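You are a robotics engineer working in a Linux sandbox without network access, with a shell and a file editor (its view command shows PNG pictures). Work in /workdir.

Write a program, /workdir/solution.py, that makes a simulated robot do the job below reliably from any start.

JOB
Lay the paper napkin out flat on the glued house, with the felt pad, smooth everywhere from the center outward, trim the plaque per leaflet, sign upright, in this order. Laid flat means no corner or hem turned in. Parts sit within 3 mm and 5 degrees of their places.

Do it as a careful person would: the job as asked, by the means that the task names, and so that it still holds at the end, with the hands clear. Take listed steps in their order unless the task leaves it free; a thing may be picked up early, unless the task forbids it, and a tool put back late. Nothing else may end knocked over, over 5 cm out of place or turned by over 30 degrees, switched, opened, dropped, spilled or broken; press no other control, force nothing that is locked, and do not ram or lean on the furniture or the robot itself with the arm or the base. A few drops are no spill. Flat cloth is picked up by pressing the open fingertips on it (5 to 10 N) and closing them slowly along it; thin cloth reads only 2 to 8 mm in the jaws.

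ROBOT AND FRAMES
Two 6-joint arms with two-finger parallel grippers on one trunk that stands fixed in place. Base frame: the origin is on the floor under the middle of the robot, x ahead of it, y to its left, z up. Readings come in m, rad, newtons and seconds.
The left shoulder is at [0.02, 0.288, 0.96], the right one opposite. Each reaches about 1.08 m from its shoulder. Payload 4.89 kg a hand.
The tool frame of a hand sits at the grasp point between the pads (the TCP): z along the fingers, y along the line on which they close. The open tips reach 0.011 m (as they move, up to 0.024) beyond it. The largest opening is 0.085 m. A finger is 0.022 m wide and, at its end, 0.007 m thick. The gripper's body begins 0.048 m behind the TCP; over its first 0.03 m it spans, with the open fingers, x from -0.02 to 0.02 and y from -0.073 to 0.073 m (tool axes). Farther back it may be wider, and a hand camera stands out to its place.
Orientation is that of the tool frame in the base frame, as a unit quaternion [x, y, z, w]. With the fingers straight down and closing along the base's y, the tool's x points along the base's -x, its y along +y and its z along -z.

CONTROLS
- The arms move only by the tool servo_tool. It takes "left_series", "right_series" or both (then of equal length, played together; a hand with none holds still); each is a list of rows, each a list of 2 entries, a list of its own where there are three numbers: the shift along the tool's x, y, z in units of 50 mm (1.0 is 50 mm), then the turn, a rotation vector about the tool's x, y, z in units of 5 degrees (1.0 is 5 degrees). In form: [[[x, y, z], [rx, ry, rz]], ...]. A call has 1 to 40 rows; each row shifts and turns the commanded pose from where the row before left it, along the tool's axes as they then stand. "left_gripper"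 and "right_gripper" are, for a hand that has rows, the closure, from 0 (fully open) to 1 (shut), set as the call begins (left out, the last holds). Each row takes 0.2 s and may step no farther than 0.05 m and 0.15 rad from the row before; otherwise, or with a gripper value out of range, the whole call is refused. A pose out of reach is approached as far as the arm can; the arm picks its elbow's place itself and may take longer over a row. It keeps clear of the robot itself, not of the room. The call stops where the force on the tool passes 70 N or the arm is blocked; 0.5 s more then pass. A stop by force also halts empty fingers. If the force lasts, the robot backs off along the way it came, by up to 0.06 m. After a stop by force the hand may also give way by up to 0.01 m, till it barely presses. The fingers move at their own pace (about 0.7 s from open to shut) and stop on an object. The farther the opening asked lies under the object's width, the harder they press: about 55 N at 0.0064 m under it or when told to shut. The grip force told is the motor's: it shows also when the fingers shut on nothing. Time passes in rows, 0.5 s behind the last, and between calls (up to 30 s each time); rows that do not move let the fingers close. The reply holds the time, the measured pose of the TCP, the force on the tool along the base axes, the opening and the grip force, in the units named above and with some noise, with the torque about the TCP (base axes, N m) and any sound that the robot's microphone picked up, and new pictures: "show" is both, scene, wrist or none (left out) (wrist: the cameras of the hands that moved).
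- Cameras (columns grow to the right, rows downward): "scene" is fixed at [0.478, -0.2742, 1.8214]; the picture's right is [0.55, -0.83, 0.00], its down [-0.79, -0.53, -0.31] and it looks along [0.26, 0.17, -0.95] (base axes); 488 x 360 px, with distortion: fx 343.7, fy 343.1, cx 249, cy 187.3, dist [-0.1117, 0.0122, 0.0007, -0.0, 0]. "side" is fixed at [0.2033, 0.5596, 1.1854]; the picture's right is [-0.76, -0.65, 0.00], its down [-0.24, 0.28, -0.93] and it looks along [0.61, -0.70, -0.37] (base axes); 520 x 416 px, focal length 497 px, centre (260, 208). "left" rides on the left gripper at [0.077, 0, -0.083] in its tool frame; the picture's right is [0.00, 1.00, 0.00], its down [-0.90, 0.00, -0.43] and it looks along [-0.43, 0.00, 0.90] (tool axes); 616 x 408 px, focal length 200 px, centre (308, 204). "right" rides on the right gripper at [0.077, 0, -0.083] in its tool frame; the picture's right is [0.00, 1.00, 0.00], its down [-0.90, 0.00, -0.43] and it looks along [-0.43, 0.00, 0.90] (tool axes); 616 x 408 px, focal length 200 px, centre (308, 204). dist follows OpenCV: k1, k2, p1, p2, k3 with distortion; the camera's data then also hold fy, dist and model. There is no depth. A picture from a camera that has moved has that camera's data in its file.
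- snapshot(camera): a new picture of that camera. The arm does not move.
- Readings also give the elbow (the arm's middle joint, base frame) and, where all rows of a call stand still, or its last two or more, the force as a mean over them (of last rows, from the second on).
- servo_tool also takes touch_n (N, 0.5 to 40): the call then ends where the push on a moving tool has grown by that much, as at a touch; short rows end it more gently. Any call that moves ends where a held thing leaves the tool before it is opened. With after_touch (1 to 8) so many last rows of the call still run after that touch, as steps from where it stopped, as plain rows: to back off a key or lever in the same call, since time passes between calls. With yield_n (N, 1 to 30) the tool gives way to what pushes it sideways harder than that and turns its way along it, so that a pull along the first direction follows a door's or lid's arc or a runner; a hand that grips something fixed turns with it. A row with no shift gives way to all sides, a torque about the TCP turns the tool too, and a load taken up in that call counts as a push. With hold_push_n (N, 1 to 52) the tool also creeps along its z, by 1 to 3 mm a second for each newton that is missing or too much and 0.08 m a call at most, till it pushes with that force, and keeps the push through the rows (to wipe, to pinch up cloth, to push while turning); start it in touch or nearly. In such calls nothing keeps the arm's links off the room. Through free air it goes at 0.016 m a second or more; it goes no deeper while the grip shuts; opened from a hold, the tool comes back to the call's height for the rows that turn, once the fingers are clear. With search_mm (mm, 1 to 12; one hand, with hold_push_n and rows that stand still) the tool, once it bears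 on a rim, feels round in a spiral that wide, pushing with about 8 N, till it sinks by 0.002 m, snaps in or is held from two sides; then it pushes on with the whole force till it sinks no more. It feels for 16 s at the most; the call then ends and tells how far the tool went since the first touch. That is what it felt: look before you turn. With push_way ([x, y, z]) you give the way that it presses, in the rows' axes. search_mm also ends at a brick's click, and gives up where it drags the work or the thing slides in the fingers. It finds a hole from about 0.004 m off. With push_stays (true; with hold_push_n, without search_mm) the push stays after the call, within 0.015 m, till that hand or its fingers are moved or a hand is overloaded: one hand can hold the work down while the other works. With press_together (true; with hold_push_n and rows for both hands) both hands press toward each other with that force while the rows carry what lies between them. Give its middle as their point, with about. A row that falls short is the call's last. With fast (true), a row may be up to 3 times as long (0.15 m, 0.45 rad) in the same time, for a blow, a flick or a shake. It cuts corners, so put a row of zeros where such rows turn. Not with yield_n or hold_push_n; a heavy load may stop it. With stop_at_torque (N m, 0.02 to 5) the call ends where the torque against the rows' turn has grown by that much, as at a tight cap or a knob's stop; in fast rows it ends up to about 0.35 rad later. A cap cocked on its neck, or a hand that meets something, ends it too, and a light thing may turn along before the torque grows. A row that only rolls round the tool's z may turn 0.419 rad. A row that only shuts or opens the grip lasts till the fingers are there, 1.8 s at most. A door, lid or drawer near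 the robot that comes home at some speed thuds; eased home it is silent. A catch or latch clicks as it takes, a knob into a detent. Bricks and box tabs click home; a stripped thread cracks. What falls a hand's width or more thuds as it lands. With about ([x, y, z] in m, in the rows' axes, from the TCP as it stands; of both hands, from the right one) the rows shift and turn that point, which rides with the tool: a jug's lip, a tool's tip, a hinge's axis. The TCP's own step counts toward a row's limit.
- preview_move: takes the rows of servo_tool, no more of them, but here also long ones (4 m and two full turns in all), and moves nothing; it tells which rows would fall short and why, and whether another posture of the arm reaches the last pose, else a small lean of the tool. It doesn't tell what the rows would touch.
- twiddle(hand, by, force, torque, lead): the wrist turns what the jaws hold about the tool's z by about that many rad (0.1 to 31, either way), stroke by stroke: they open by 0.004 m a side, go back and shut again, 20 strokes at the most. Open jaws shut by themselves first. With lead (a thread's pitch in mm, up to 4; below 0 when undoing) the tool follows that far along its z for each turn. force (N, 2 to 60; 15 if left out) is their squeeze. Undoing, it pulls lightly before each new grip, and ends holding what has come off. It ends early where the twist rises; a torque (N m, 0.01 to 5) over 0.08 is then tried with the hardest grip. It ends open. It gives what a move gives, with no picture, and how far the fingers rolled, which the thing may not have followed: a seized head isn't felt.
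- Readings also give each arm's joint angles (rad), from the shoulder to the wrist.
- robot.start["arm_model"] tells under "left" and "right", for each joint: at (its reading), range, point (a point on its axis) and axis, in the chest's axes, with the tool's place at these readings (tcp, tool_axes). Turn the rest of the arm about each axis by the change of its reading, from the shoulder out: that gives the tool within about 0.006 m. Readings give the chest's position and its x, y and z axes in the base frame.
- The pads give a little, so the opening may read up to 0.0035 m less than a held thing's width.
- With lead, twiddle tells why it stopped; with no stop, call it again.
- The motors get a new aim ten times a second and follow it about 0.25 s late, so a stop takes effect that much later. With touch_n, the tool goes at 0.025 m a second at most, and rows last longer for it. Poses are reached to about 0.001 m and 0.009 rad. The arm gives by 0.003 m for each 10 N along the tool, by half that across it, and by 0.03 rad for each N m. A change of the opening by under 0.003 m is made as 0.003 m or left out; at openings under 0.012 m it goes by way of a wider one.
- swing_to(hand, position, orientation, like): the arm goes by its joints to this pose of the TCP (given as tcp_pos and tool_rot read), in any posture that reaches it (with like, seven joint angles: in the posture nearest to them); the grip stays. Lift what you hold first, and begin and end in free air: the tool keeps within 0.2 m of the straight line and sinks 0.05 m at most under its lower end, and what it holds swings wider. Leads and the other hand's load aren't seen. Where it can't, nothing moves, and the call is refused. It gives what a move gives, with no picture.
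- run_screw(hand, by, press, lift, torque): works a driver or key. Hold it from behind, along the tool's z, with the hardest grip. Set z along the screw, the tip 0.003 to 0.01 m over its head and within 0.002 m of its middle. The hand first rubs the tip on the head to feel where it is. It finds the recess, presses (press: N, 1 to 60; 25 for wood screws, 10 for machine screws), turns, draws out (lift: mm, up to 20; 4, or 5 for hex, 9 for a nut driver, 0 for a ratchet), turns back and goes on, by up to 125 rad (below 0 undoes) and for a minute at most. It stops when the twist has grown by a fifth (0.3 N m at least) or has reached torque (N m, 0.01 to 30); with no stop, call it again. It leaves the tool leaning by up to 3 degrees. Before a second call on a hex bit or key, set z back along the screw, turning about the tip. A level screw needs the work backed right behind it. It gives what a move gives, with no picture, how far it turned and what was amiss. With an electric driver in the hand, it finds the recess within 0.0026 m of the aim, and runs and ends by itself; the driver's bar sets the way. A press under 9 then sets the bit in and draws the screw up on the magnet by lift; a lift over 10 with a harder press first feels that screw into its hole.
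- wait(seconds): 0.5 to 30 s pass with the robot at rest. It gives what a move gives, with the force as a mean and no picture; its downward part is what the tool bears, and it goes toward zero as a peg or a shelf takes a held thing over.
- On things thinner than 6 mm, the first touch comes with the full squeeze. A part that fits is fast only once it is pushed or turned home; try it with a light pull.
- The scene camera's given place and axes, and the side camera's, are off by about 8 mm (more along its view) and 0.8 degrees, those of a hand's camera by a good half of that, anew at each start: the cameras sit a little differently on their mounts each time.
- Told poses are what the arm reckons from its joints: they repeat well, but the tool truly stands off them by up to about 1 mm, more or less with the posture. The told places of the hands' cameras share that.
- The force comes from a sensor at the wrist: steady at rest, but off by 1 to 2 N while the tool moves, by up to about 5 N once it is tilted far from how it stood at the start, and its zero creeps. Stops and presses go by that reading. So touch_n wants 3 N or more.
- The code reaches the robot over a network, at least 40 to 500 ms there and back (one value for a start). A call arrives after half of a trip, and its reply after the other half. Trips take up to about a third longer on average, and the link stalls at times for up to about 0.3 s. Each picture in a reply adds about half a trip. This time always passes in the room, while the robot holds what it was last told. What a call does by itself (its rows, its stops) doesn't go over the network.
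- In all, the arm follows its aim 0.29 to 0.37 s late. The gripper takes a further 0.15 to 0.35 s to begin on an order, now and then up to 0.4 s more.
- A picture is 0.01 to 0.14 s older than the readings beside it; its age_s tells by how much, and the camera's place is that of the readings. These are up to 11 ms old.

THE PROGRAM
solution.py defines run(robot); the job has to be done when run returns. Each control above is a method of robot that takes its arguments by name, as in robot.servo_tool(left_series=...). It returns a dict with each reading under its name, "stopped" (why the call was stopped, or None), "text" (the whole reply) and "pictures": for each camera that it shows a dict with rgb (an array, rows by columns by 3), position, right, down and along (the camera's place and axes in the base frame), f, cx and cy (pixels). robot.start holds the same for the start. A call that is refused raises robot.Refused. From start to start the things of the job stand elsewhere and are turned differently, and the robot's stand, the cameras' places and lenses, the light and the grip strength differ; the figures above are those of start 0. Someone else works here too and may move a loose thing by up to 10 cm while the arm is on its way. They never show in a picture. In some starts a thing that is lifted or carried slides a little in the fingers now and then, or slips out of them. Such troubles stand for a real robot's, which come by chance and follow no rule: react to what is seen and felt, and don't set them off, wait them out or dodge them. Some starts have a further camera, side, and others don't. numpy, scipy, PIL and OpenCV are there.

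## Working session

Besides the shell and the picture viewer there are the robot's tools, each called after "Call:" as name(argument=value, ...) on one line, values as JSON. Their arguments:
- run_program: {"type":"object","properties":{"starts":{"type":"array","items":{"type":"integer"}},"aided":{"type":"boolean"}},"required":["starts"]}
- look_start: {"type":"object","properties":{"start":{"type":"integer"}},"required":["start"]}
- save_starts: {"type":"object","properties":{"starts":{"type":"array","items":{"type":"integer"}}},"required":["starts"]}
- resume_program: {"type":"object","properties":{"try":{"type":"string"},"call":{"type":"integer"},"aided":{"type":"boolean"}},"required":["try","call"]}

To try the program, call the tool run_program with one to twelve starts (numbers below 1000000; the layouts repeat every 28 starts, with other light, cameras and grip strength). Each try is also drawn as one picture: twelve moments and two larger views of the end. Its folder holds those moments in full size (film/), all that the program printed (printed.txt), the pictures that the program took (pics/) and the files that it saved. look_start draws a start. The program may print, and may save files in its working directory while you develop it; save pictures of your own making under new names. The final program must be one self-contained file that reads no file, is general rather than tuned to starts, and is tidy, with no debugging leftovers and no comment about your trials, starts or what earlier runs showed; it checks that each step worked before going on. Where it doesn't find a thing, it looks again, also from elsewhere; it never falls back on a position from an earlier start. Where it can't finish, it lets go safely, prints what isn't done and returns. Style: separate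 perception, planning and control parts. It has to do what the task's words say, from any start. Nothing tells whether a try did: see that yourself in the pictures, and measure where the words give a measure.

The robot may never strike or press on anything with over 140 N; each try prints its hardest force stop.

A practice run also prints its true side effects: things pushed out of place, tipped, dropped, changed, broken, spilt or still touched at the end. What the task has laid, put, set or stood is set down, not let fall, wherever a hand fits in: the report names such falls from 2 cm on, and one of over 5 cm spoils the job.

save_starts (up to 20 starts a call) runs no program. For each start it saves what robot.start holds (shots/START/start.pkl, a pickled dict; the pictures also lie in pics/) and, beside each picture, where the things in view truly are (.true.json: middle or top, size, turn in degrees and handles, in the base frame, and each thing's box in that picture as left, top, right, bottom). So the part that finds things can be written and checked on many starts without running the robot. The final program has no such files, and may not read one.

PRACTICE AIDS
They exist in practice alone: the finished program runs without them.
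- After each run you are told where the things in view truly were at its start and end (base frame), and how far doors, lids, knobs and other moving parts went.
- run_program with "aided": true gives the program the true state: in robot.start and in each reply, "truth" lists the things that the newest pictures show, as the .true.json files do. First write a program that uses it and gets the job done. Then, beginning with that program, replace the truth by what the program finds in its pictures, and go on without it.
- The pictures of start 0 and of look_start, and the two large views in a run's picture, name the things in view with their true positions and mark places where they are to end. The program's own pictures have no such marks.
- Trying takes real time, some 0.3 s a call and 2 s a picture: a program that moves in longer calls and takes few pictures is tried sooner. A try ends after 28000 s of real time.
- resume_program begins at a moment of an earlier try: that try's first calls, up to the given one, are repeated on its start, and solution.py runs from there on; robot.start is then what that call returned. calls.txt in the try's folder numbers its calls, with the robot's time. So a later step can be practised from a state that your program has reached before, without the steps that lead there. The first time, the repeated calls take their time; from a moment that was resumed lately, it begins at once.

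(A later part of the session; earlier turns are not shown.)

```bash
cd /workdir && cat src/c_see.py
```

```text
# ======================================================================================
# Perception
# ======================================================================================

@dataclass(eq=False)
class Eye:
    """What is learnt about one hand's camera: how it truly sits, and the tint it gives the table."""
    mount: np.ndarray
    error: np.ndarray = field(default_factory=lambda: np.eye(4))
    wood: np.ndarray = None


@dataclass(frozen=True)
class Area:
    """A rectangle in a plane, cut into square cells; rows run along y."""
    low: tuple
    high: tuple
    cell: float

    @classmethod
    def around(cls, centre, reach, cell):
        return cls(tuple(centre[:2] - reach), tuple(centre[:2] + reach), cell)

    @property
    def points(self):
        x, y = (np.arange(low, high + 1e-9, self.cell) for low, high in zip(self.low, self.high))
        return np.stack(np.meshgrid(x, y), axis=-1)

    def index(self, points):
        return (np.asarray(points)[..., :2] - self.low) / self.cell


WORKTOP = Area((0.54, -0.72), (1.10, 0.56), 2 * MM)


def ramp(value, zero, one):
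    return np.clip((value - zero) / (one - zero), 0, 1)


def likeness_of(colour, warm, yellow, light):
    """How much a tint (log red/green, log green/blue, log green, over the table's) is a colour."""
    grey = ramp(yellow, -0.14, -0.28) * ramp(warm, -0.50, -0.36)
    recipes = {
        "red": lambda: ramp(warm, 0.18, 0.48),
        "green": lambda: ramp(warm, -0.22, -0.44) * ramp(yellow, -0.30, -0.20),
        "teal": lambda: ramp(warm, -0.22, -0.46) * ramp(yellow, -0.08, -0.20) * ramp(yellow, -0.6, -0.45),
        "gold": lambda: ramp(yellow, 0.10, 0.34),
        "blue": lambda: ramp(yellow, -0.22, -0.44) * ramp(warm, 0.1, -0.1) * ramp(warm - yellow, -0.1, 0.1),
        "dark": lambda: np.maximum(grey * ramp(light, -0.25, -0.55), ramp(light, -1.15, -1.55))
        * ramp(abs(warm + 0.16), 0.34, 0.22),
        "cream": lambda: ramp(yellow, -0.12, -0.24) * ramp(warm, -0.42, -0.30) * ramp(light, -0.8, -0.45),
        "white": lambda: grey * ramp(warm, 0.02, -0.08) * ramp(light, -0.8, -0.45),
        "checked": lambda: grey * ramp(warm, 0.1, 0.0) * ramp(yellow, -0.6, -0.48),
        "board": lambda: ramp(yellow + warm + 0.3 * light, -0.02, -0.32),
        "table": lambda: ramp(abs(yellow - 0.02), 0.20, 0.12) * ramp(abs(warm), 0.13, 0.08)
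        * ramp(light - cv2.medianBlur(np.uint8(50 * light + 150), 31) / 50 + 3, -0.45, -0.30),
    }
    return recipes[colour]().astype(np.float32)


def camera_pose(picture):
    axes = np.column_stack([picture["right"], picture["down"], picture["along"]])
    return pose_of(picture["position"], Rotation.from_matrix(axes).as_matrix())


def sample(image, pixels):
    """The image's values at pixel coordinates, given as an array of rows of them."""
    return cv2.remap(image, (pixels - 0.5).astype(np.float32), None, cv2.INTER_LINEAR)


def fill(image, corners, value=1):
    cv2.fillPoly(image, [np.round(np.clip(corners, -4e3, 4e3) * 16).astype(np.int32)], value, shift=4)


class View:
    """One picture of a hand's camera."""

    def __init__(self, picture, eye, opening):
        self.eye, self.opening = eye, opening
        self.rgb = picture["rgb"].astype(np.float32)
        self.told = camera_pose(picture)
        self.focal, self.centre = picture["f"], np.array([picture["cx"], picture["cy"]])
        logs = np.log(cv2.GaussianBlur(self.rgb, (0, 0), 0.7) + 8)
        self.tint = np.dstack([logs[..., 0] - logs[..., 1], logs[..., 1] - logs[..., 2], logs[..., 1]])
        self._likeness = {}

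    @property
    def pose(self):
        return self.told @ self.eye.error

    @property
    def tool(self):
        return self.told @ inverse(self.eye.mount)

    def project(self, points):
        seen = transform(inverse(self.pose), points)
        return seen[..., :2] / np.maximum(seen[..., 2:], 1e-3) * self.focal + self.centre

    def clear(self, margin=3, blockers=()):
        """Where the picture isn't hidden by the hand or by any (shape, pose) of the blockers."""
        hand = np.zeros(self.rgb.shape[:2], np.uint8)
        hand[[0, -1]] = hand[:, [0, -1]] = 1
        for shape, pose in blockers:
            hand |= silhouette(shape, pose, self)
        for box in hand_boxes(self.opening)[:-2]:
            corners = box_corners(box)
            corners[:, 2] = np.maximum(corners[:, 2], -0.1)
            pixels = self.project(transform(self.tool, corners)).astype(np.float32)
            fill(hand, cv2.convexHull(pixels)[:, 0] - 0.5)
        return 1 - cv2.dilate(hand, np.ones((2 * margin + 1,) * 2, np.uint8))

    def likeness(self, colour):
        if colour not in self._likeness:
            warm, yellow = np.moveaxis(self.tint[..., :2] - self.eye.wood, 2, 0)
            wood = (abs(warm) < 0.1) & (abs(yellow) < 0.15)
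            light = self.tint[..., 2] - np.percentile(self.tint[wood, 2] if wood.any() else 5.0, 80)
            self._likeness[colour] = likeness_of(colour, warm, yellow, light)
        return self._likeness[colour]

    def pixels_of(self, area, plane):
        """Where the cells of an area in the xy plane of a pose lie in the picture."""
        points = area.points
        return self.project(transform(plane, np.dstack([points, np.zeros(points.shape[:2])])))


def table_tint(views):
    """The commonest tint on the worktop, which is that of the table's wood."""
    area = replace(WORKTOP, cell=5 * MM)
    tints = []
    for view in views:
        pixels = view.pixels_of(area, upright(z=TABLE))
        tints.append(sample(view.tint, pixels)[sample(view.clear(12), pixels) > 0][:, :2])
    tints = np.vstack(tints)
    tints = tints[tints.sum(1) > np.percentile(tints.sum(1), 40)]
    middle = np.median(tints, axis=0)
    return np.median(tints[np.linalg.norm(tints - middle, axis=1) < 0.1], axis=0)


def draw_prism(image, pixels):
    """Fills the picture of a prism, given by its bottom corners and then its top corners."""
    bottom, top = np.split(pixels, 2)
    for face in (bottom, top, *np.stack([bottom, top, np.roll(top, 1, 0), np.roll(bottom, 1, 0)], 1)):
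        fill(image, face)


def silhouette(shape, pose, view):
    mask = np.zeros(view.rgb.shape[:2], np.uint8)
    draw_prism(mask, view.project(transform(pose, shape.corners)) - 0.5)
    return mask


def contour(shape, pose, view, clear):
    """Points on the visible rim of a shape, with their pixels and the outward normals there."""
    eye = transform(inverse(pose), view.pose[:3, 3])
    here, ahead = shape.outline, np.roll(shape.outline, -1, axis=0)
    outward = unit(ahead - here) @ [[0, -1], [1, 0]]
    facing = ((eye[:2] - here) * outward).sum(1) > 0
    edges = []
    for a, b, normal, faces, last in zip(here, ahead, outward, facing, np.roll(facing, 1)):
        if faces != (eye[2] > shape.height):
            edges.append(([*a, shape.height], [*b, shape.height], [*-normal, -1]))
        if faces != (eye[2] < shape.base):
            edges.append(([*a, shape.base], [*b, shape.base], [*-normal, 1]))
        if faces != last:
            edges.append(([*a, shape.base], [*a, shape.height], [*unit(b - a), 0]))
    points, along, inward = [], [], []
    for a, b, inside in np.array(edges):
        length = np.linalg.norm(b - a)
        count = int(length * view.focal / np.linalg.norm((a + b) / 2 - eye) / 2.5) + 1
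        points.append(a + (np.arange(count)[:, None] + 0.5) / count * (b - a))
        along.append(np.tile((b - a) / length, (count, 1)))
        inward.append(np.tile(inside, (count, 1)))
    points, along, inward = (np.vstack(part) for part in (points, along, inward))
    pixels, ahead, within = (view.project(transform(pose, points + 0.1 * MM * step))
                             for step in (0, along, inward))
    normals = unit(ahead - pixels + 1e-9) @ [[0, -1], [1, 0]]
    normals *= -np.sign(((within - pixels) * normals).sum(1, keepdims=True))
    beside = np.stack([pixels, pixels + 2.5 * normals], axis=1)
    shown = sample(clear, beside).all(1) & (sample(silhouette(shape, pose, view), beside)[:, 1] == 0)
    return points[shown], pixels[shown], normals[shown]


def find_edges(view, colour, pixels, normals, search):
    """How far along each normal the colour ends, and how plainly. A short search is a fine one."""
    step, side = 0.25, 10
    offsets = np.arange(-search - side * step, search + side * step + 0.01, step)
    line = pixels[:, None] + offsets[:, None] * normals[:, None]
    like = sample(view.likeness(colour), line)
    contrast = ndimage.correlate1d(like, np.r_[np.ones(side), 0, -np.ones(side)] / side, axis=1)
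    if search > 2:
        plain = contrast * (1 - 0.4 * abs(offsets) / search)
    else:
        tones = sample(view.rgb, line)
        across = unit(tones[:, 4:side + 2].mean(1) - tones[:, -side - 2:-4].mean(1) + 1e-6)
        plain = -ndimage.gaussian_filter1d((tones * across[:, None]).sum(2), 2.0, axis=1, order=1)
    best = plain[:, side:-side].argmax(1) + side
    before, peak, after = (plain[np.arange(len(best)), best + k] for k in (-1, 0, 1))
    between = np.clip(0.5 * (before - after) / np.minimum(before - 2 * peak + after, -1e-6), -1, 1)
    return offsets[best] + step * between, ramp(contrast[np.arange(len(best)), best], 0.1, 0.4)


@dataclass
class Fit:
    pose: np.ndarray
    support: float  # the share of the visible rim that lies on an edge of the right colour
    length: float   # the visible rim, in points


# How far a thing may well be from where it is thought to be: three shifts, three turns in radians.
ON_TABLE = np.array([20 * MM, 20 * MM, 0, 0, 0, 0.5])
LEVEL = np.array([3 * MM, 3 * MM, 0.2 * MM, 0.002, 0.002, 0.05])
SLID = np.array([6 * MM, 1 * MM, 6 * MM, 0.01, 0.2, 0.04])


def fit_pose(bodies, pose, views, spread=ON_TABLE, searches=(8, 4, 2, 2), axes=np.eye(3),
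             calibrate=False, blockers=()):
    """Moves a rigid group of (shape, place in the group) till its rims lie on the pictures' edges.

    `spread` is how far it may well be off, in shifts along and turns (radians) about `axes`.
    With `calibrate`, the views are of one camera, and the way it sits is corrected too.
    `blockers` are (shape, pose) of things in front of the group.
    """
    spread = np.r_[spread, np.repeat([8 * MM, 0.015], 3) * calibrate, 0.4]
    total = np.zeros(13)
    for search in searches:
        matches, rim = [], 0
        for view in views:
            clear = view.clear(3, blockers)
            for shape, place in bodies:
                points, pixels, normals = contour(shape, pose @ place, view, clear)
                if len(points):
                    offsets, weights = find_edges(view, shape.colour, pixels, normals, search)
                    edges = pixels + offsets[:, None] * normals
                    matches.append((view, transform(place, points), edges, normals, weights))
                    rim += len(points)
        if rim < 8:
            return Fit(pose, 0.0, rim)
        weights = np.concatenate([match[-1] for match in matches])
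        for _ in range(4):
            misses, slopes = (np.concatenate(part) for part in
                              zip(*(edge_misses(pose, axes, *match[:-1]) for match in matches)))
            misses -= total[12]
            trust = weights / (1 + (misses / (0.3 * search)) ** 2)
            slopes = slopes * spread
            normal = slopes.T @ (slopes * trust[:, None]) + np.eye(13)
            pull = slopes.T @ (trust * misses) + total / np.maximum(spread, 1e-12)
            step = -np.linalg.solve(normal, pull) * spread
            total += step
            pose = pose_of(pose[:3, 3] + axes @ step[:3], turned(axes @ step[3:6]) @ pose[:3, :3])
            if calibrate:
                views[0].eye.error = nudged(views[0].eye.error, step[6:12])
    return Fit(pose, np.mean(weights * ramp(abs(misses), 1.3, 0.7)), rim)


def edge_misses(pose, axes, view, points, edges, normals):
    """By how many pixels the points miss their edges, and how that changes with the unknowns."""
    arms = points @ pose[:3, :3].T
    seen = transform(inverse(view.pose), arms + pose[:3, 3])
    flat = seen[:, :2] / seen[:, 2:]
    misses = ((flat * view.focal + view.centre - edges) * normals).sum(1)
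    in_camera = np.column_stack([normals, -(normals * flat).sum(1)]) * view.focal / seen[:, 2:]
    in_base = in_camera @ view.pose[:3, :3].T
    return misses, np.column_stack([in_base @ axes, np.cross(arms, in_base) @ axes, -in_camera,
                                    -np.cross(seen, in_camera), -np.ones(len(seen))])


def colour_map(colour, views, area, z):
    """The likeness to a colour on a level plane, from the views that look down on it best."""
    total = weight = 1e-9
    for view in views:
        pixels = view.pixels_of(area, upright(z=z))
        aside = np.linalg.norm(area.points - view.pose[:2, 3], axis=2) / (view.pose[2, 3] - z)
        share = sample(view.clear(), pixels) / (1 + aside ** 2) ** 5
        total, weight = total + share * sample(view.likeness(colour), pixels), weight + share
    return (total / weight * (weight > 1e-8)).astype(np.float32)


def covered(shape, pose, area, margin):
    """The cells of an area that lie under a thing or within a margin of it."""
    mask = np.zeros(area.points.shape[:2], np.uint8)
    draw_prism(mask, area.index(transform(pose, shape.corners)))
    return cv2.distanceTransform(1 - mask, cv2.DIST_L2, 3) * area.cell <= margin


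def stencil(shape, pose, cell):
    """Weights that answer to a shape's footprint and to its lack just round it."""
    corners = transform(pose, shape.corners)[:, :2] / cell
    half = int(abs(corners).max()) + 7
    inside = np.zeros((2 * half + 1,) * 2, np.uint8)
    draw_prism(inside, corners + half)
    gap = cv2.distanceTransform(1 - inside, cv2.DIST_L2, 3) * cell
    border = (gap > 2 * MM) & (gap < 10 * MM)
    return (inside / inside.sum() - border / border.sum()).astype(np.float32)


def sightings(shape, views, area, floor=TABLE, rest=np.eye(4), count=3, avoid=()):
    """The likeliest poses of a shape that lies in a given way on a floor, the best first.

    `avoid` holds the (shape, pose) of other things, which it is not to be mistaken for.
    """
    heights = transform(rest, shape.corners)[:, 2]
    evidence = colour_map(shape.colour, views, area, floor + (heights.min() + heights.max()) / 2)
    yaws = np.arange(0, 360 / (shape.symmetry if tilt_of(rest) < 1 else 1), 8.0)
    answers = np.array([cv2.filter2D(evidence, -1, stencil(shape, upright(yaw=yaw) @ rest, area.cell),
                                     borderType=cv2.BORDER_CONSTANT) for yaw in yaws])
    best, points, found = answers.max(0), area.points, []
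    for other, pose in avoid:
        best[covered(other, pose, area, 3 * MM)] = 0
    for _ in range(count):
        row, column = np.unravel_index(best.argmax(), best.shape)
        if best[row, column] < 0.25:
            break
        window = np.s_[max(row - 8, 0):row + 9, max(column - 8, 0):column + 9]
        by_yaw = answers[(slice(None), *window)].reshape(len(yaws), -1)
        peaks = by_yaw.max(1)
        peaks[peaks < ndimage.maximum_filter1d(peaks, 5, mode="wrap")] = 0
        starts = [upright(*points[window].reshape(-1, 2)[by_yaw[k].argmax()], floor, yaws[k])
                  for k in np.argsort(-peaks)[:4] if peaks[k] > 0.7 * peaks.max()]
        near = nearest_views(views, starts[0])
        fits = [fit_pose([(shape, rest)], start, near) for start in starts]
        fit = max(fits, key=lambda fit: fit.support)
        fit = Fit(fit.pose @ rest, fit.support * ramp(peaks.max(), -0.6, 1), fit.length)
        if all(distance(fit.pose, other.pose) > 15 * MM for other in found):
            found.append(fit)
        best[covered(shape, starts[0] @ rest, area, 10 * MM)] = 0
    return sorted(found, key=lambda fit: -fit.support)


def find_things(views, plaque):
    """The likeliest pose of each loose thing that shows in the views, as (shape, pose)."""
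    found = []
    for shape in (NAPKIN, PAD, CHIMNEY, STAR, DISC, SLAT, TREE, SIGN):
        count = max(sum(shape is part for part, _ in PLACES), 1)
        fits = sightings(shape, views, WORKTOP, count=count + 2, avoid=[(BOARD, plaque), *found])
        found += [(shape, fit.pose) for fit in fits[:count]]
    return found


def fit_held(shape, guess, view):
    """The pose of a thing in the fingers. It is taken to sit level unless it has plainly slid."""
    body, searches = [(shape, np.eye(4))], (12, 6, 3, 2, 2)
    level = fit_pose(body, guess, [view], LEVEL, searches, guess[:3, :3])
    slid = fit_pose(body, guess, [view], SLID, (20, 12, *searches), view.tool[:3, :3])
    note("held", shape.name, "%.2f %.2f" % (level.support, slid.support), brief(inverse(guess) @ level.pose), brief(inverse(guess) @ slid.pose))
    fit = slid if slid.support > level.support + 0.08 and shape is not PAD else level
    return replace(fit, pose=read_marking(DISC, fit.pose, view)) if shape is DISC else fit


def nearest_views(views, pose, count=2):
    def remoteness(view):
        shown = sample(view.clear(10), view.project(pose[None, None, :3, 3]))[0, 0]
        return distance(view.pose, pose) + (not shown)
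    return sorted(views, key=remoteness)[:count]


def top_face(shape, pose, view, area):
    """The green channel of a part's top, laid out in the part's own axes."""
    return sample(view.rgb[..., 1], view.pixels_of(area, pose @ upright(z=shape.height)))


def read_marking(shape, pose, view):
    """The pose turned so that the lettering or the snowflake stands upright in it."""
    if shape is SIGN:
        area = Area((-40 * MM, -10 * MM), (40 * MM, 10 * MM), 0.5 * MM)
        letters = np.zeros(area.points.shape[:2], np.float32)
        cv2.polylines(letters, [np.int32(area.index(stroke)) for stroke in LETTERS], False, 1, 3)
        letters = cv2.GaussianBlur(letters, (0, 0), 2)
        face = top_face(shape, pose, view, area)
        ink = cv2.GaussianBlur(face, (0, 0), 10) - face
        return pose @ upright(yaw=180 * ((ink * letters).sum() < (ink[::-1, ::-1] * letters).sum()))
    if shape is DISC:
        area = Area.around(np.zeros(2), 17 * MM, 0.5 * MM)
        spots = area.points @ [1, 1j]
        ring = (abs(spots) > 12 * MM) & (abs(spots) < 16.5 * MM)
        light = top_face(shape, pose, view, area)[ring]
        arms = ((light - light.mean()) * unit_powers(spots[ring] / 1j, 6)).sum()
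        return pose @ upright(yaw=np.degrees(np.angle(arms)) / 6)
    return pose


def unit_powers(numbers, power):
    return (numbers / abs(numbers)) ** power


class Print:
    """The napkin's pattern as it showed on the table, by which it is found again on the house."""
    AREA = Area((-54 * MM, -84 * MM), (54 * MM, 84 * MM), 1 * MM)
    SEARCH = Area((-76 * MM, -106 * MM), (76 * MM, 106 * MM), 1 * MM)

    def __init__(self, view, pose):
        self.pattern = self.tones(view, pose, self.AREA)
        points = self.AREA.points
        self.depth = -outline_distance(GABLE, points.reshape(-1, 2)).reshape(points.shape[:2])

    @staticmethod
    def tones(view, pose, area):
        face = sample(view.rgb[..., 1], view.pixels_of(area, pose @ upright(z=NAPKIN.height)))
        return cv2.GaussianBlur(np.log(face + 30), (0, 0), 1.5)

    def match(self, view, guess):
        scores = cv2.matchTemplate(self.tones(view, guess, self.SEARCH), self.pattern, cv2.TM_CCOEFF_NORMED,
                                   mask=np.float32(self.depth > 2 * MM))
        scores = cv2.resize(np.nan_to_num(scores, posinf=0), None, fx=3, fy=3, interpolation=cv2.INTER_CUBIC)
        row, column = np.array(np.unravel_index(scores.argmax(), scores.shape)) - len(scores) // 2
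        return Fit(guess @ upright(column * MM / 3, row * MM / 3), float(scores.max()), 0)

    def find(self, view, guess):
        """Where the napkin lies near a pose; the support tells how well its pattern shows."""
        for yaws in (np.arange(-24, 25, 3), np.arange(-2, 2.1, 0.25)):
            fit = max((self.match(view, guess @ upright(yaw=yaw)) for yaw in yaws), key=lambda fit: fit.support)
            guess = fit.pose
        return fit

    def flaw(self, view, pose):
        """How much the worst patch of the napkin differs from its pattern; a fold gives about 1."""
        inside = self.depth > 5 * MM
        seen, known = ((tones - tones[inside].mean()) / tones[inside].std()
                       for tones in (self.tones(view, pose, self.AREA), self.pattern))
        span = np.ones((9, 9), np.uint8)
        beyond = np.maximum(seen - cv2.dilate(known, span), cv2.erode(known, span) - seen)
        return ndimage.uniform_filter(np.maximum(beyond, 0) * inside, 9).max() / np.ptp(known[inside])


def survey_clutter(views, known, plaque):
    """Points on top of whatever stands about besides the known things, and points of bare table.

    What hides the table from most views stands on it: if slim it is taken to be tall, if broad to
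    be low, and behind the plaque it is the leaflet, which leans back. A cabinet adjoins the table's
    near right corner.
    """
    area = Area((0.48, -0.85), (1.20, 0.65), 5 * MM)
    levels = np.array([0, 10, 20]) * MM
    shown, bare = np.zeros((2, len(levels), *area.points.shape[:2]))
    for view in views:
        clear = view.clear(6, known)
        wood = cv2.erode(view.likeness("table"), np.ones((3, 3), np.uint8)) * clear
        for level, z in enumerate(levels):
            pixels = view.pixels_of(area, upright(z=TABLE + z))
            shown[level] += sample(clear, pixels) > 0
            bare[level] += sample(wood, pixels) > 0.5
    x, y = np.moveaxis(area.points, 2, 0)
    front = x[0, first_rise(bare[0], shown[0], abs(y) < 0.45, axis=0)]
    end = y[first_rise(bare[0], shown[0], (x > front) & (x < 1.0), axis=1), 0]
    top = (x > front + 0.012) & (y > end + 0.012)
    hidden = (shown > 4 * bare) & top
    solid = hidden.all(0) & ndimage.binary_opening(hidden[0], np.ones((2, 2)))
    for shape, pose in known:
        solid &= ~covered(shape, pose, area, 22 * MM)
    broad = ndimage.binary_dilation(ndimage.binary_opening(solid, np.ones((7, 7))), iterations=4)
    heights = ndimage.binary_dilation(solid, iterations=2) * np.where(broad, 35 * MM, 70 * MM)
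    behind = (x > plaque[0, 3] + 0.13) & (abs(y - plaque[1, 3]) < 0.36)
    leaflet = np.logical_or.accumulate(ndimage.binary_opening(solid & behind, np.ones((5, 3))), 1)
    heights[behind] = 1.5 * area.cell * np.cumsum(leaflet, axis=1)[behind]
    heights[(x < front + 0.03) & (y < end - 0.01)] = 0.175
    standing = (heights > 0) & (heights < 0.25)
    inland = (x > front + 0.06) & (y > end + 0.06) & (heights == 0)
    return at_height(area.points[standing], TABLE + heights[standing]), area.points[inland]


def first_rise(bare, shown, within, axis):
    """The first column or row of a map at which the table's top begins."""
    share = (bare * within).sum(axis) / np.maximum((shown * within).sum(axis), 40)
    return np.argmax(ndimage.minimum_filter1d(share, 3) > 0.7 * np.percentile(share, 85)) - 1
```

```bash
cd /workdir && cat src/d_kin.py src/e_plan.py
```

```text
# ======================================================================================
# Planning
# ======================================================================================

class Kinematics:
    """One arm in closed form: a waist, two long links in a plane, and a three-joint wrist."""

    def __init__(self, model, chest):
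        points = np.array(model["point"]) + chest
        axes = np.array(model["axis"])
        tool = pose_of(np.array(model["tcp"]) + chest, np.array(model["tool_axes"]).T)
        self.shoulder = np.array([*points[0, :2], points[1, 2]])
        self.links = [np.linalg.norm(np.cross(points[j] - points[i], axes[1]))
                      for i, j in ((1, 3), (3, 4))]
        self.sideways = (points[6] - self.shoulder) @ axes[1]
        self.wrist_link = abs((points[6] - points[5]) @ axes[5])
        self.tool_length = (tool[:3, 3] - points[5]) @ tool[:3, 2]
        self.roll_limit = np.degrees(model["range"][6][1])

    def _wrist(self, position, pointing):
        """The wrist's centre, the axis of the long links' joints, and the axis between them."""
        centre = position - self.tool_length * pointing
        x, y = centre[:2] - self.shoulder[:2]
        heading = np.arctan2(y, x) - np.arcsin(np.clip(self.sideways / np.hypot(x, y), -1, 1))
        hinge = np.array([-np.sin(heading), np.cos(heading), 0.0])
        return centre, hinge, unit(np.cross(pointing, hinge))

    def joints(self, pose):
        """The centres of the three wrist joints, from the tool inward."""
        centre, hinge, ahead = self._wrist(pose[:3, 3], pose[:3, 2])
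        middle = centre - self.wrist_link * ahead
        return np.array([centre, middle, middle - self.sideways * hinge])

    def spare_reach(self, pose):
        return sum(self.links) - np.linalg.norm(self.joints(pose)[2] - self.shoulder)

    def roll(self, pose):
        """The last joint's angle from the middle of its range."""
        ahead = self._wrist(pose[:3, 3], pose[:3, 2])[2]
        return np.degrees(np.arctan2(ahead @ pose[:3, 1], -ahead @ pose[:3, 0]))

    def reaches(self, pose, spare=12 * MM):
        return self.spare_reach(pose) > spare and abs(self.roll(pose)) < self.roll_limit - 5

    def between(self, start, end, share):
        """A pose on the straight way from start to end that keeps the last joint in its range."""
        position = start[:3, 3] + share * (end[:3, 3] - start[:3, 3])
        pointing = unit(start[:3, 2] + share * (end[:3, 2] - start[:3, 2]))
        roll = self.roll(start) + share * (self.roll(end) - self.roll(start))
        ahead = self._wrist(position, pointing)[2]
        x = -turned(np.radians(roll) * pointing) @ ahead
        return pose_of(position, np.column_stack([x, np.cross(pointing, x), pointing]))

@dataclass(eq=False)
class Thing:
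    """A loose thing and where it was last seen."""
    shape: Shape
    pose: np.ndarray


@dataclass
class Bench:
    """What is known to be on the table."""
    plaque: dict          # its pose, as each hand has measured it
    loose: list
    clutter: np.ndarray   # points on top of other things
    inland: np.ndarray    # points of the table well away from its edges and from those things
    fitted: list = field(default_factory=list)

    @property
    def assembly(self):
        """The plaque and what has been put on it, as (shape, place on the plaque)."""
        return [(BOARD, np.eye(4)), (HOUSE, np.eye(4)), *self.fitted]

    def the(self, shape):
        return next(thing for thing in self.loose if thing.shape is shape)

    def move_plaque(self, motion):
        self.plaque = {side: motion @ pose for side, pose in self.plaque.items()}

    def solids(self, side, but=None):
        return ([(shape, self.plaque[side] @ place) for shape, place in self.assembly]
                + [(thing.shape, thing.pose) for thing in self.loose if thing is not but])

    def tops(self, side, but=None):
        return np.vstack([transform(pose, shape.top) for shape, pose in self.solids(side, but)])


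LEANS = (0, -8, 8, -16, 16, -24, 24, -32, -40)
HOVER = 40 * MM
SPREAD = 68 * MM  # of the fingers that hold the napkin down
GATHER = 19 * MM  # the width of napkin that a pinch gathers
PARKED = {"left": pose_of((0.48, 0.50, 1.10), hand_down(0)),
          "right": pose_of((0.48, -0.44, 1.10), hand_down(0))}


def gaps(boxes, pose, points, within=30 * MM):
    """How far the points that are near lie outside boxes given in the axes of a pose."""
    local = transform(inverse(pose), points)
    local = local[((local > boxes[:, 0].min(0) - within) & (local < boxes[:, 1].max(0) + within)).all(1)]
    outside = np.maximum(boxes[:, None, 0] - local, local - boxes[:, None, 1])
    apart = np.linalg.norm(np.maximum(outside, 0), axis=2) + np.minimum(outside.max(2), 0)
    return np.append(apart.min(0), within)


@dataclass(eq=False)
class Grasp:
    """A hand's hold on a thing."""
    side: str
    thing: Thing
    grip: Grip
    tool: np.ndarray   # the tool's pose in the thing's axes
    opening: float     # of the fingers as they come and go
    cost: float


@dataclass
class Aim:
    """Somewhere to bring a thing: all the poses that it is to take there, the first foremost."""
    poses: list
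    hands: tuple = HANDS
    cost: float = 0.0


def aims_at(shape, *poses, **options):
    return [Aim([pose @ turn for pose in poses], **options) for turn in shape.turns]


def grasps_of(thing, side):
    """The ways in which a hand may hold a thing. Upright ones and those with a good view cost least."""
    for grip, flip, lean in itertools.product(GRIPS[thing.shape], (0, 180), LEANS):
        axes, tip = hand_down(grip.yaw + flip, lean), tip_reach(grip.width * MM)
        lowest = axes @ [11 * MM * np.sign(lean), 0, tip]
        bearing = lowest if thing.shape is PAD else axes @ [0, 0, tip - 8 * MM]
        position = np.array([grip.x, grip.y, grip.tips]) * MM - [*bearing[:2], lowest[2]]
        cost = grip.cost + (lean / 20) ** 2 + (lean > 0) * lean / 25 + abs(lean) / 40
        for play, extra in ((20 * MM, 0.0), (11 * MM, 0.5)):
            yield Grasp(side, thing, grip, pose_of(position, axes), min(grip.width * MM + play, 84 * MM),
                        cost + extra)


class Planner:
    """Chooses grasps, stopovers and routes that are in reach and keep the hands clear."""

    def __init__(self, bench, kinematics):
        self.bench, self.kinematics = bench, kinematics

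    def strain(self, grasp, poses, tops):
        """The cost of holding the thing in these poses, and of coming straight down to them."""
        arm, boxes = self.kinematics[grasp.side], hand_boxes(grasp.opening)
        tools = [pose @ grasp.tool for pose in poses]
        if not all(arm.reaches(tool, 14 * MM) and arm.reaches(raised(tool, HOVER), 10 * MM) for tool in tools):
            return np.inf
        if np.linalg.norm(tools[0][:2, 3] - PARKED[other_hand(grasp.side)][:2, 3]) < 0.22:
            return np.inf
        crowding = 0.0
        tops = tops[tops[:, 2] > poses[0][2, 3] + (grasp.grip.tips - 1.5) * MM]
        for height in (0, 12 * MM, 25 * MM):
            known, other = (gaps(boxes, raised(tools[0], height), points)
                            for points in (tops, self.bench.clutter))
            if known.min() < 1.5 * MM:
                return np.inf
            crowding = max(crowding, (ramp(known, 8 * MM, 0) ** 2).sum() / 12
                           + (ramp(other, 12 * MM, 0) ** 2).sum() / 4)
        return crowding + ramp(abs(arm.roll(tools[0])), 150, 170)

    def best_aim(self, grasp, aims, tops=None):
        """The cost and the aim that suit a grasp best."""
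        tops = self.bench.tops(grasp.side, grasp.thing) if tops is None else tops
        options = [(aim.cost + self.strain(grasp, aim.poses, tops), aim) for aim in aims
                   if grasp.side in aim.hands]
        return min(options, key=lambda option: option[0], default=(np.inf, None))

    def transfer(self, thing, aims, hands=HANDS, limit=np.inf):
        """The cheapest way to an aim in one grasp: (cost, grasp, pose of the thing to take it in)."""
        best = (limit, None, None)
        for side in hands:
            tops = self.bench.tops(side, thing)
            for grasp in sorted(grasps_of(thing, side), key=lambda grasp: grasp.cost):
                if grasp.cost >= best[0]:
                    break
                taking, start = self.best_aim(grasp, aims_at(thing.shape, thing.pose), tops)
                if grasp.cost + taking < best[0]:
                    cost = grasp.cost + taking + self.best_aim(grasp, aims, tops)[0]
                    if cost < best[0]:
                        best = (cost, grasp, start.poses[0])
        return best

    def free_spots(self, thing, count=3):
        """Roomy spots on the table that are near to both arms."""
        spots = self.bench.inland[::7]
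        room = cKDTree(np.vstack([self.bench.tops("left", thing), self.bench.clutter])[:, :2])
        remoteness = np.max([np.linalg.norm(spots - arm.shoulder[:2], axis=1)
                             for arm in self.kinematics.values()], axis=0)
        room = room.query(spots)[0] - thing.shape.radius
        costs = 3 * ramp(room, 35 * MM, 0) + 10 * np.maximum(remoteness - 0.85, 0) + 9 * (room < 8 * MM)
        for _ in range(count):
            spot = spots[costs.argmin()]
            yield spot
            costs[np.linalg.norm(spots - spot, axis=1) < 0.1] = np.inf

    def stopovers(self, thing, aims):
        """Aims on the table from which the thing can be brought on to one of the given aims."""
        found, stood = [], thing.pose
        for spot in list(self.free_spots(thing)):
            for yaw in np.arange(0, 360 / thing.shape.symmetry, 45):
                thing.pose = upright(*spot, TABLE, yaw)
                cost, grasp, _ = self.transfer(thing, aims, limit=12.0)
                if grasp:
                    found += aims_at(thing.shape, thing.pose, cost=cost)
        thing.pose = stood
        return found

    def route(self, side, start, goal, opening, grasp=None):
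        """Poses that lead up, across and down, no higher than is needed to keep clear."""
        arm = self.kinematics[side]
        points = np.vstack([self.bench.tops(side, grasp and grasp.thing), self.bench.clutter])
        bodies = [(hand_boxes(opening), np.eye(4))]
        if grasp:
            corners = grasp.thing.shape.corners
            bodies.append((np.array([[corners.min(0) * (1 - UP), corners.max(0) + 0.1 * UP]]), inverse(grasp.tool)))
        count = int(distance(start, goal) / 0.012 + abs(arm.roll(goal) - arm.roll(start)) / 8) + 2
        best = (-np.inf, [goal])
        for height in min(start[2, 3], goal[2, 3]) + np.arange(0, 0.2, 0.015):
            up, over = (raised(end, max(height - end[2, 3], 0)) for end in (start, goal))
            if min(arm.spare_reach(up), arm.spare_reach(over)) < 4 * MM:
                break
            gap = min(gaps(boxes, arm.between(up, over, share) @ place, points).min()
                      for share in np.linspace(0, 1, count) for boxes, place in bodies)
            if gap > best[0] + 1 * MM:
                best = (gap, [up, over, goal])
            if gap > 12 * MM:
                break
        return best[1]

    def way_in(self, shape, place):
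        """A small shift on the plaque that keeps a part clear of its neighbours while it is lowered."""
        rims = np.vstack([transform(pose, other.top) for other, pose in self.bench.assembly[1:]])
        rims = transform(inverse(place), rims)[:, :2]
        rims = rims[outline_distance(shape.outline, rims) < 12 * MM]

        def room(shift):
            apart = outline_distance(shape.outline, rims - shift @ place[:2, :2])
            return np.append(apart, 7 * MM).min() - 0.2 * np.linalg.norm(shift)
        shift = max(Area.around(np.zeros(2), 4 * MM, 2 * MM).points.reshape(-1, 2), key=room)
        return upright(*shift)

    def pinch(self, napkin):
        """The grasp for the napkin, and the pose of the hand that lays it on the house."""
        options = []
        for side, flip, lean in itertools.product(HANDS, (0, 180), (0, 4, 8, 12, 16)):
            arm, tips = self.kinematics[side], upright(PINCH.x * MM, PINCH.y * MM)
            above = pose_of(tip_reach(GATHER) * UP, hand_down(PINCH.yaw + flip))
            down = self.bench.plaque[side] @ raised(tips, HOUSE_TOP)
            down[:3, :3] = leaning(down[:2, 3] - arm.shoulder[:2], lean) @ down[:3, :3]
            poses = [napkin.pose @ tips @ above, down @ above]
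            if all(arm.reaches(raised(pose, height), 8 * MM) for pose in poses for height in (0, 0.1)):
                cost = lean + flip / 180 + 2 * (side == "right")
                options.append((cost, Grasp(side, napkin, PINCH, tips @ above, GATHER, cost), poses[1]))
        if not options:
            raise Trouble("the napkin or the house is out of reach")
        return min(options, key=lambda option: option[0])[1:]

    def viewpoint(self, side, target, height, yaw=0.0, lean=0.0):
        """A pose in reach, leaning about as asked, from which the hand's camera looks on a point."""
        for change in sorted(range(-40, 45, 5), key=abs):
            ahead = turned(np.radians(yaw) * UP)[:, 0] * np.tan(np.radians(lean + change + 8))
            pose = camera_at(target + height * (UP - ahead), yaw, lean + change)
            if self.kinematics[side].reaches(pose):
                return pose
        return None


def camera_at(position, yaw, lean):
    """The pose of a hand that puts its camera in a position."""
    axes = hand_down(yaw, lean)
    return pose_of(np.array(position) - axes @ CAMERA, axes)


class Smoothing:
    """Where the pad goes on the house. Each hand rubs the half on its side while the other holds."""
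    CENTRE = np.array([0, -12]) * MM
    RIM = mirrored((44, -74), (44, 20), (0, 69))

    def __init__(self, bench):
        self.bench = bench
        self.yaw = 90 * round(-yaw_of(bench.plaque["left"]) / 90)
        self.leftward = upright(yaw=self.yaw)[:2, 1]

    def toward(self, side):
        return self.leftward if side == "left" else -self.leftward

    def pad_at(self, side, spot):
        return self.bench.plaque[side] @ upright(*spot, HOUSE_TOP + NAPKIN.height, self.yaw)

    def dabs(self):
        """Spots in rings round the centre that pat the whole napkin down, the innermost first."""
        ends = along_outline(self.RIM, 50 * MM) - self.CENTRE
        spots = [0 * ends[0], *(share * end for share in (0.5, 0.88) for end in ends)]
        return self.CENTRE + sorted(spots, key=np.linalg.norm)

    def strokes(self, side):
        """The ends of a hand's strokes from the centre, those straight away from the holder first."""
        outward, ends = self.toward(side), along_outline(self.RIM, 30 * MM) - self.CENTRE
        ends = ends[ends @ outward > -12 * MM]
        ends += np.maximum(8 * MM - ends @ outward, 0)[:, None] * outward
        return self.CENTRE + sorted(ends, key=lambda end: -unit(end) @ outward)

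    def aims(self, side, spots):
        poses = [self.pad_at(side, spot) for spot in (self.CENTRE, *spots)]
        return aims_at(PAD, *poses, hands=(side,))

    def holding(self, side):
        """The pose of a hand that lies low on its own side, its spread fingertips on the napkin."""
        outward = self.toward(side)
        spot = np.array([0, -20 * MM]) + outward * (43 * MM if abs(outward[0]) > 0.5 else 46 * MM)
        axes = hand_down(np.degrees(np.arctan2(outward[1], outward[0])), -62)
        tips = axes @ [-11 * MM, 0, tip_reach(SPREAD)]
        return self.bench.plaque[side] @ pose_of([*spot, HOUSE_TOP] - tips, axes)
```

```bash
cd /workdir && cat src/f_arm.py src/g_work.py
```

```text
# ======================================================================================
# Control
# ======================================================================================

ROW_TIME = 0.2
STILL = [[0, 0, 0], [0, 0, 0]]


class Link:
    """The robot and its newest readings."""

    def __init__(self, robot):
        self.robot = robot
        self.readings = dict(robot.start)

    def servo(self, **arguments):
        reply = self.robot.servo_tool(**arguments)
        self.readings.update(reply)
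        return reply["stopped"] or ""


class Arm:
    """Moves one hand and takes pictures with its camera."""

    def __init__(self, link, side):
        start = link.robot.start
        self.link, self.side = link, side
        self.kinematics = Kinematics(start["arm_model"][side], np.array(start["chest position"]))
        self.eye = Eye(inverse(self.pose) @ camera_pose(start["pictures"][side]))
        self.grasp = None

    def reading(self, name):
        return self.link.readings[f"{self.side}_{name}"]

    @property
    def pose(self):
        rotation = Rotation.from_quat(self.reading("tool_rot")).as_matrix()
        return pose_of(self.reading("tcp_pos"), rotation)

    @property
    def opening(self):
        return self.reading("width")

    @property
    def holds(self):
        """Whether the fingers press on something as wide as what they took."""
        width = self.grasp.grip.width * MM
        wide = max(width - 8 * MM, width / 2) < self.opening < width + 6 * MM
        return wide and self.reading("finger_force") > 0.3

    @property
    def load(self):
        """What is in the hand, as a list of (shape, pose)."""
        return [(self.grasp.thing.shape, self.pose @ inverse(self.grasp.tool))] if self.grasp else []

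    def look(self):
        picture = self.link.robot.snapshot(camera=self.side)["pictures"][self.side]
        return View(picture, self.eye, self.opening)

    def rows_to(self, goal, speed):
        start = self.pose
        for count in itertools.count(int(distance(start, goal) / speed / ROW_TIME) + 1):
            poses = [self.kinematics.between(start, goal, k / count) for k in range(1, count + 1)]
            steps = [inverse(a) @ b for a, b in zip([start, *poses], poses)]
            if max(np.linalg.norm(turn_of(step)) for step in steps) < min(0.14, 0.06 + 0.6 * speed):
                return [[list(step[:3, 3] / 0.05), list(np.degrees(turn_of(step)) / 5)] for step in steps]

    def play(self, rows, opening=None, **options):
        """Runs the rows and tells whether they ended at a touch."""
        if opening is not None:
            options[self.side + "_gripper"] = float(np.clip(1 - opening / FULL_OPENING, 0, 1))
        for first in range(0, len(rows), 40):
            stopped = self.link.servo(**{self.side + "_series": rows[first:first + 40]}, **options)
            if self.grasp and not self.holds:
                raise Dropped(f"the {self.grasp.thing.shape.name} slipped from the {self.side} hand")
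            if "left the tool" in stopped:
                return False
            if stopped and not {"touch_n", "search_mm"} & set(options):
                raise Trouble(f"the {self.side} arm was stopped: {stopped}")
            if stopped:
                return True
        return False

    def move(self, goal, speed=0.2, opening=None, within=3 * MM):
        """Goes straight to a pose, and corrects what is left of the way if that is too much."""
        for attempt in range(3):
            there = distance(self.pose, goal) < within and angle_between(self.pose, goal) < 500 * within
            if there and (attempt or opening is None):
                return
            self.play(self.rows_to(goal, speed) + [STILL], opening)
        if distance(self.pose, goal) > 10 * MM:
            raise Trouble(f"the {self.side} arm doesn't get where it is sent")

    def rise(self, height, speed=0.08):
        self.move(raised(self.pose, height), speed)

    def set_opening(self, opening):
        """Opens or shuts the fingers; they are told again if they were halted on their way."""
        for _ in range(4):
            self.play([STILL] * 5, opening)
            if not self.link.readings["stopped"]:
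                break

    def close_gently(self, width):
        """Shuts the fingers on a thing of that width with a few newtons."""
        asked = width - 1.1 * MM
        for _ in range(5):
            self.set_opening(asked)
            squeeze = self.reading("finger_force")
            note("gentle", "%.2f" % (asked / MM), self.opening, squeeze)
            if 1.0 < squeeze < 6.0:
                return
            self.set_opening(asked + 6 * MM)
            asked += 0.15 * MM * np.sign(squeeze - 3.0)

    def feel_to(self, goal, force, speed=0.01):
        """Goes slowly toward a pose and tells whether something was touched on the way."""
        return self.play(self.rows_to(goal, speed), touch_n=force)

    def press(self, force, seconds, **options):
        """Presses straight down."""
        self.press_along(force, [STILL] * round(seconds / ROW_TIME), **options)

    def press_along(self, force, rows, **options):
        self.play(rows, hold_push_n=force, push_way=list(-self.pose[2, :3]), **options)


SWEEP = (("left", 0.62, 0.42, 8), ("right", 0.62, -0.12, 8), ("right", 0.76, -0.30, -8),
         ("right", 0.62, -0.48, 8), ("left", 0.76, 0.24, -8), ("left", 0.62, 0.06, 8))
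ROUND_VIEWS = ((0.26, 0, 10), (0.20, -90, -5), (0.17, 0, 0), (0.20, 75, 15), (0.24, 170, -15))
FOUND = 0.4


class Hands:
    """Finds things on the table, takes them and puts them down."""

    def __init__(self, robot):
        link = Link(robot)
        self.arms = {side: Arm(link, side) for side in HANDS}
        self.bench = None
        self.planner = Planner(None, {side: arm.kinematics for side, arm in self.arms.items()})

    # ---- Getting about

    def travel(self, arm, goal, opening=None, speed=0.2):
        widest = max(arm.opening, opening or 0)
        for pose in self.planner.route(arm.side, arm.pose, goal, widest, arm.grasp):
            upward = np.linalg.norm((pose - arm.pose)[:2, 3]) < 3 * MM
            arm.move(pose, min(speed, 0.1) if upward else speed, None if upward else opening)
        if opening and abs(arm.opening - opening) > 3 * MM:
            arm.set_opening(opening)

    def park(self, side):
        if distance(self.arms[side].pose, PARKED[side]) > 0.02:
            self.travel(self.arms[side], PARKED[side])

    def alone(self, side):
        """The arm of a side, with the other one out of its way."""
        self.park(other_hand(side))
        return self.arms[side]

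    # ---- Looking

    def sweep(self):
        """Views of the whole table from high above it."""
        views = []
        for side, x, y, lean in SWEEP:
            self.arms[side].move(camera_at((x, y, 1.13), 0, lean), opening=FULL_OPENING)
            views.append(self.arms[side].look())
        return views

    def survey(self):
        """Finds the plaque, learns from it how the cameras sit, and then finds everything else."""
        views = self.sweep()
        own = {side: [view for view in views if view.eye is arm.eye] for side, arm in self.arms.items()}
        for side, arm in self.arms.items():
            arm.eye.wood = table_tint(own[side])
        houses = sightings(HOUSE, views, WORKTOP, count=2)
        if not houses:
            raise Trouble("the plaque was not found")
        plaque = {side: self.calibrate(side, houses[0].pose, own[side]) for side in HANDS}
        found = find_things(views, plaque["left"])
        clutter = survey_clutter(views, [(BOARD, plaque["left"]), (HOUSE, plaque["left"]), *found],
                                 plaque["left"])
        self.bench = self.planner.bench = Bench(plaque, [Thing(*item) for item in found], *clutter)

    def calibrate(self, side, plaque, far_views):
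        """Looks at the plaque from all round; its pose as this hand measures it."""
        arm, views = self.arms[side], []
        for height, yaw, lean in ROUND_VIEWS:
            yaw *= -1 if side == "left" else 1
            pose = self.planner.viewpoint(side, plaque[:3, 3] + HOUSE_TOP * UP, height, yaw, lean)
            if pose is not None:
                arm.move(pose)
                views.append(arm.look())
        house, board = (HOUSE, np.eye(4)), (BOARD, np.eye(4))
        fit = fit_pose([house], plaque, views, searches=(16, 8, 4, 2), calibrate=True)
        fit = fit_pose([house, board], fit.pose, views + far_views, searches=(4, 2, 2), calibrate=True)
        note("calib", side, "%.2f" % fit.support, truth_error(HOUSE, fit.pose))
        if fit.support < FOUND:
            raise Trouble("the plaque could not be measured")
        if side == "left":
            arm.move(PARKED[side])
        return fit.pose

    def look_on(self, point, height, side=None):
        """An arm and its view from above a point; the nearer arm unless one is asked for."""
        side = side or HANDS[int(point[1] < 0.04)]
        for side in (side, other_hand(side)):
            pose = self.planner.viewpoint(side, point, height)
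            if pose is not None:
                arm = self.alone(side)
                self.travel(arm, pose, None if arm.grasp else FULL_OPENING)
                return arm, arm.look()
        raise Trouble("a spot is out of sight")

    def locate(self, thing, side=None):
        """Measures from near by where a thing lies. If it isn't there, it is looked for."""
        for _ in range(4):
            expected = thing.pose
            view = self.look_on(expected[:3, 3], 0.20, side)[1]
            area = Area.around(expected[:3, 3], 0.16, 2 * MM)
            fits = sightings(thing.shape, [view], area, count=2, avoid=self.bench.solids("left", thing))
            note("locate", thing.shape.name, [("%.2f" % fit.support, truth_error(thing.shape, fit.pose)) for fit in fits])
            if fits and fits[0].support > FOUND:
                thing.pose = read_marking(thing.shape, fits[0].pose, view)
                if distance(thing.pose, expected) < 40 * MM:
                    return view
            else:
                self.search(thing)
                side = None
        raise Trouble(f"the {thing.shape.name} was not found")

    def search(self, thing):
        """Looks all over the table for a thing that isn't where it was thought to be."""
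        for side in HANDS:
            self.park(side)
        avoid = self.bench.solids("left", thing)
        fits = sightings(thing.shape, self.sweep(), WORKTOP, avoid=avoid)
        fits = [fit for fit in fits if distance(fit.pose, thing.pose) > 20 * MM]
        if fits:
            thing.pose = fits[0].pose

    def still_there(self, arm, thing):
        """Whether the hand's camera shows the thing where it was. If so, it is measured anew."""
        view = arm.look()
        fit = fit_pose([(thing.shape, np.eye(4))], thing.pose, [view], searches=(10, 5, 2, 2))
        note("there", thing.shape.name, "%.2f" % fit.support, brief(inverse(thing.pose) @ fit.pose), truth_error(thing.shape, fit.pose))
        if fit.support < FOUND or distance(fit.pose, thing.pose) > 6 * MM:
            return False
        thing.pose = read_marking(DISC, fit.pose, view) if thing.shape is DISC else fit.pose
        return True

    def follow_plaque(self, side=None):
        """Measures the plaque anew from above it, for it slides easily. Gives its pose and the view."""
        arm, view = self.look_on(self.bench.plaque["left"][:3, 3] + HOUSE_TOP * UP, 0.21, side)
        side = arm.side
        fit = fit_pose(self.bench.assembly, self.bench.plaque[side], [view], searches=(14, 8, 4, 2, 2),
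                       blockers=arm.load)
        note("follow", side, "%.2f" % fit.support, brief(inverse(self.bench.plaque[side]) @ fit.pose), truth_error(HOUSE, fit.pose), napkin_truth())
        self.bench.move_plaque(fit.pose @ inverse(self.bench.plaque[side]))
        return fit.pose, view

    # ---- Taking and putting down

    def fetch(self, thing, aims):
        """Takes a thing in a grasp that suits one of the aims, by way of a stopover if need be."""
        for _ in range(6):
            grasp = self.planner.transfer(thing, aims)[1]
            self.locate(thing, grasp and grasp.side)
            cost, grasp, pose = self.planner.transfer(thing, aims)
            stopovers = self.planner.stopovers(thing, aims) if cost > 3.5 else []
            detour = self.planner.transfer(thing, stopovers, limit=cost - 2.5)
            if detour[1]:
                _, grasp, pose = detour
            if not grasp:
                raise Trouble(f"there is no way to take the {thing.shape.name}")
            note("fetch", thing.shape.name, grasp.side, grasp.grip, "lean %.0f cost %.1f" % (np.degrees(np.arcsin(-grasp.tool[2, 0])), cost), "via" if detour[1] else "")
            thing.pose = pose
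            if self.take(grasp):
                if not detour[1]:
                    return self.arms[grasp.side]
                self.set_down(self.arms[grasp.side], stopovers)
        raise Trouble(f"the {thing.shape.name} could not be taken")

    def take(self, grasp):
        """Takes a thing and lifts it a little. False if it has moved or wasn't caught."""
        arm, thing = self.alone(grasp.side), grasp.thing
        above = thing.shape.height - grasp.grip.tips * MM + 12 * MM
        self.travel(arm, raised(thing.pose @ grasp.tool, above), grasp.opening, 0.15)
        if self.still_there(arm, thing):
            arm.move(raised(thing.pose @ grasp.tool, above - 6 * MM), 0.03)
            down = not arm.feel_to(thing.pose @ grasp.tool, 6, 0.025)
            if down and self.still_there(arm, thing) and self.grip(arm, grasp):
                arm.rise(15 * MM, 0.05)
                self.check_hold(arm)
                return True
        self.let_go(arm, grasp)
        return False

    def grip(self, arm, grasp):
        if grasp.thing.shape is PAD:
            arm.close_gently(grasp.grip.width * MM)
        else:
            arm.set_opening(0)
        grasp.tool = inverse(grasp.thing.pose) @ arm.pose
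        arm.grasp = grasp
        note("grip", arm.opening, arm.reading("finger_force"))
        return arm.holds

    def check_hold(self, arm):
        """Measures how the thing sits in the fingers."""
        view, grasp = arm.look(), arm.grasp
        fit = fit_held(grasp.thing.shape, view.tool @ inverse(grasp.tool), view)
        note("  true", truth_error(grasp.thing.shape, fit.pose))
        if fit.support > FOUND:
            grasp.tool = inverse(fit.pose) @ view.tool
        return view

    def let_go(self, arm, grasp):
        arm.grasp = None
        arm.set_opening(grasp.opening)
        arm.rise(HOVER)

    def set_down(self, arm, aims):
        """Sets the thing in hand on the table, at the aim that suits its grasp best."""
        grasp = arm.grasp
        cost, aim = self.planner.best_aim(grasp, aims)
        if cost == np.inf:
            raise Trouble(f"there is nowhere to put the {grasp.thing.shape.name}")
        self.travel(arm, raised(aim.poses[0] @ grasp.tool, 15 * MM), speed=0.12)
        self.check_hold(arm)
        arm.move(raised(aim.poses[0] @ grasp.tool, 6 * MM), 0.04)
        arm.feel_to(raised(aim.poses[0] @ grasp.tool, -6 * MM), 4)
        grasp.thing.pose = aim.poses[0]
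        self.let_go(arm, grasp)
```

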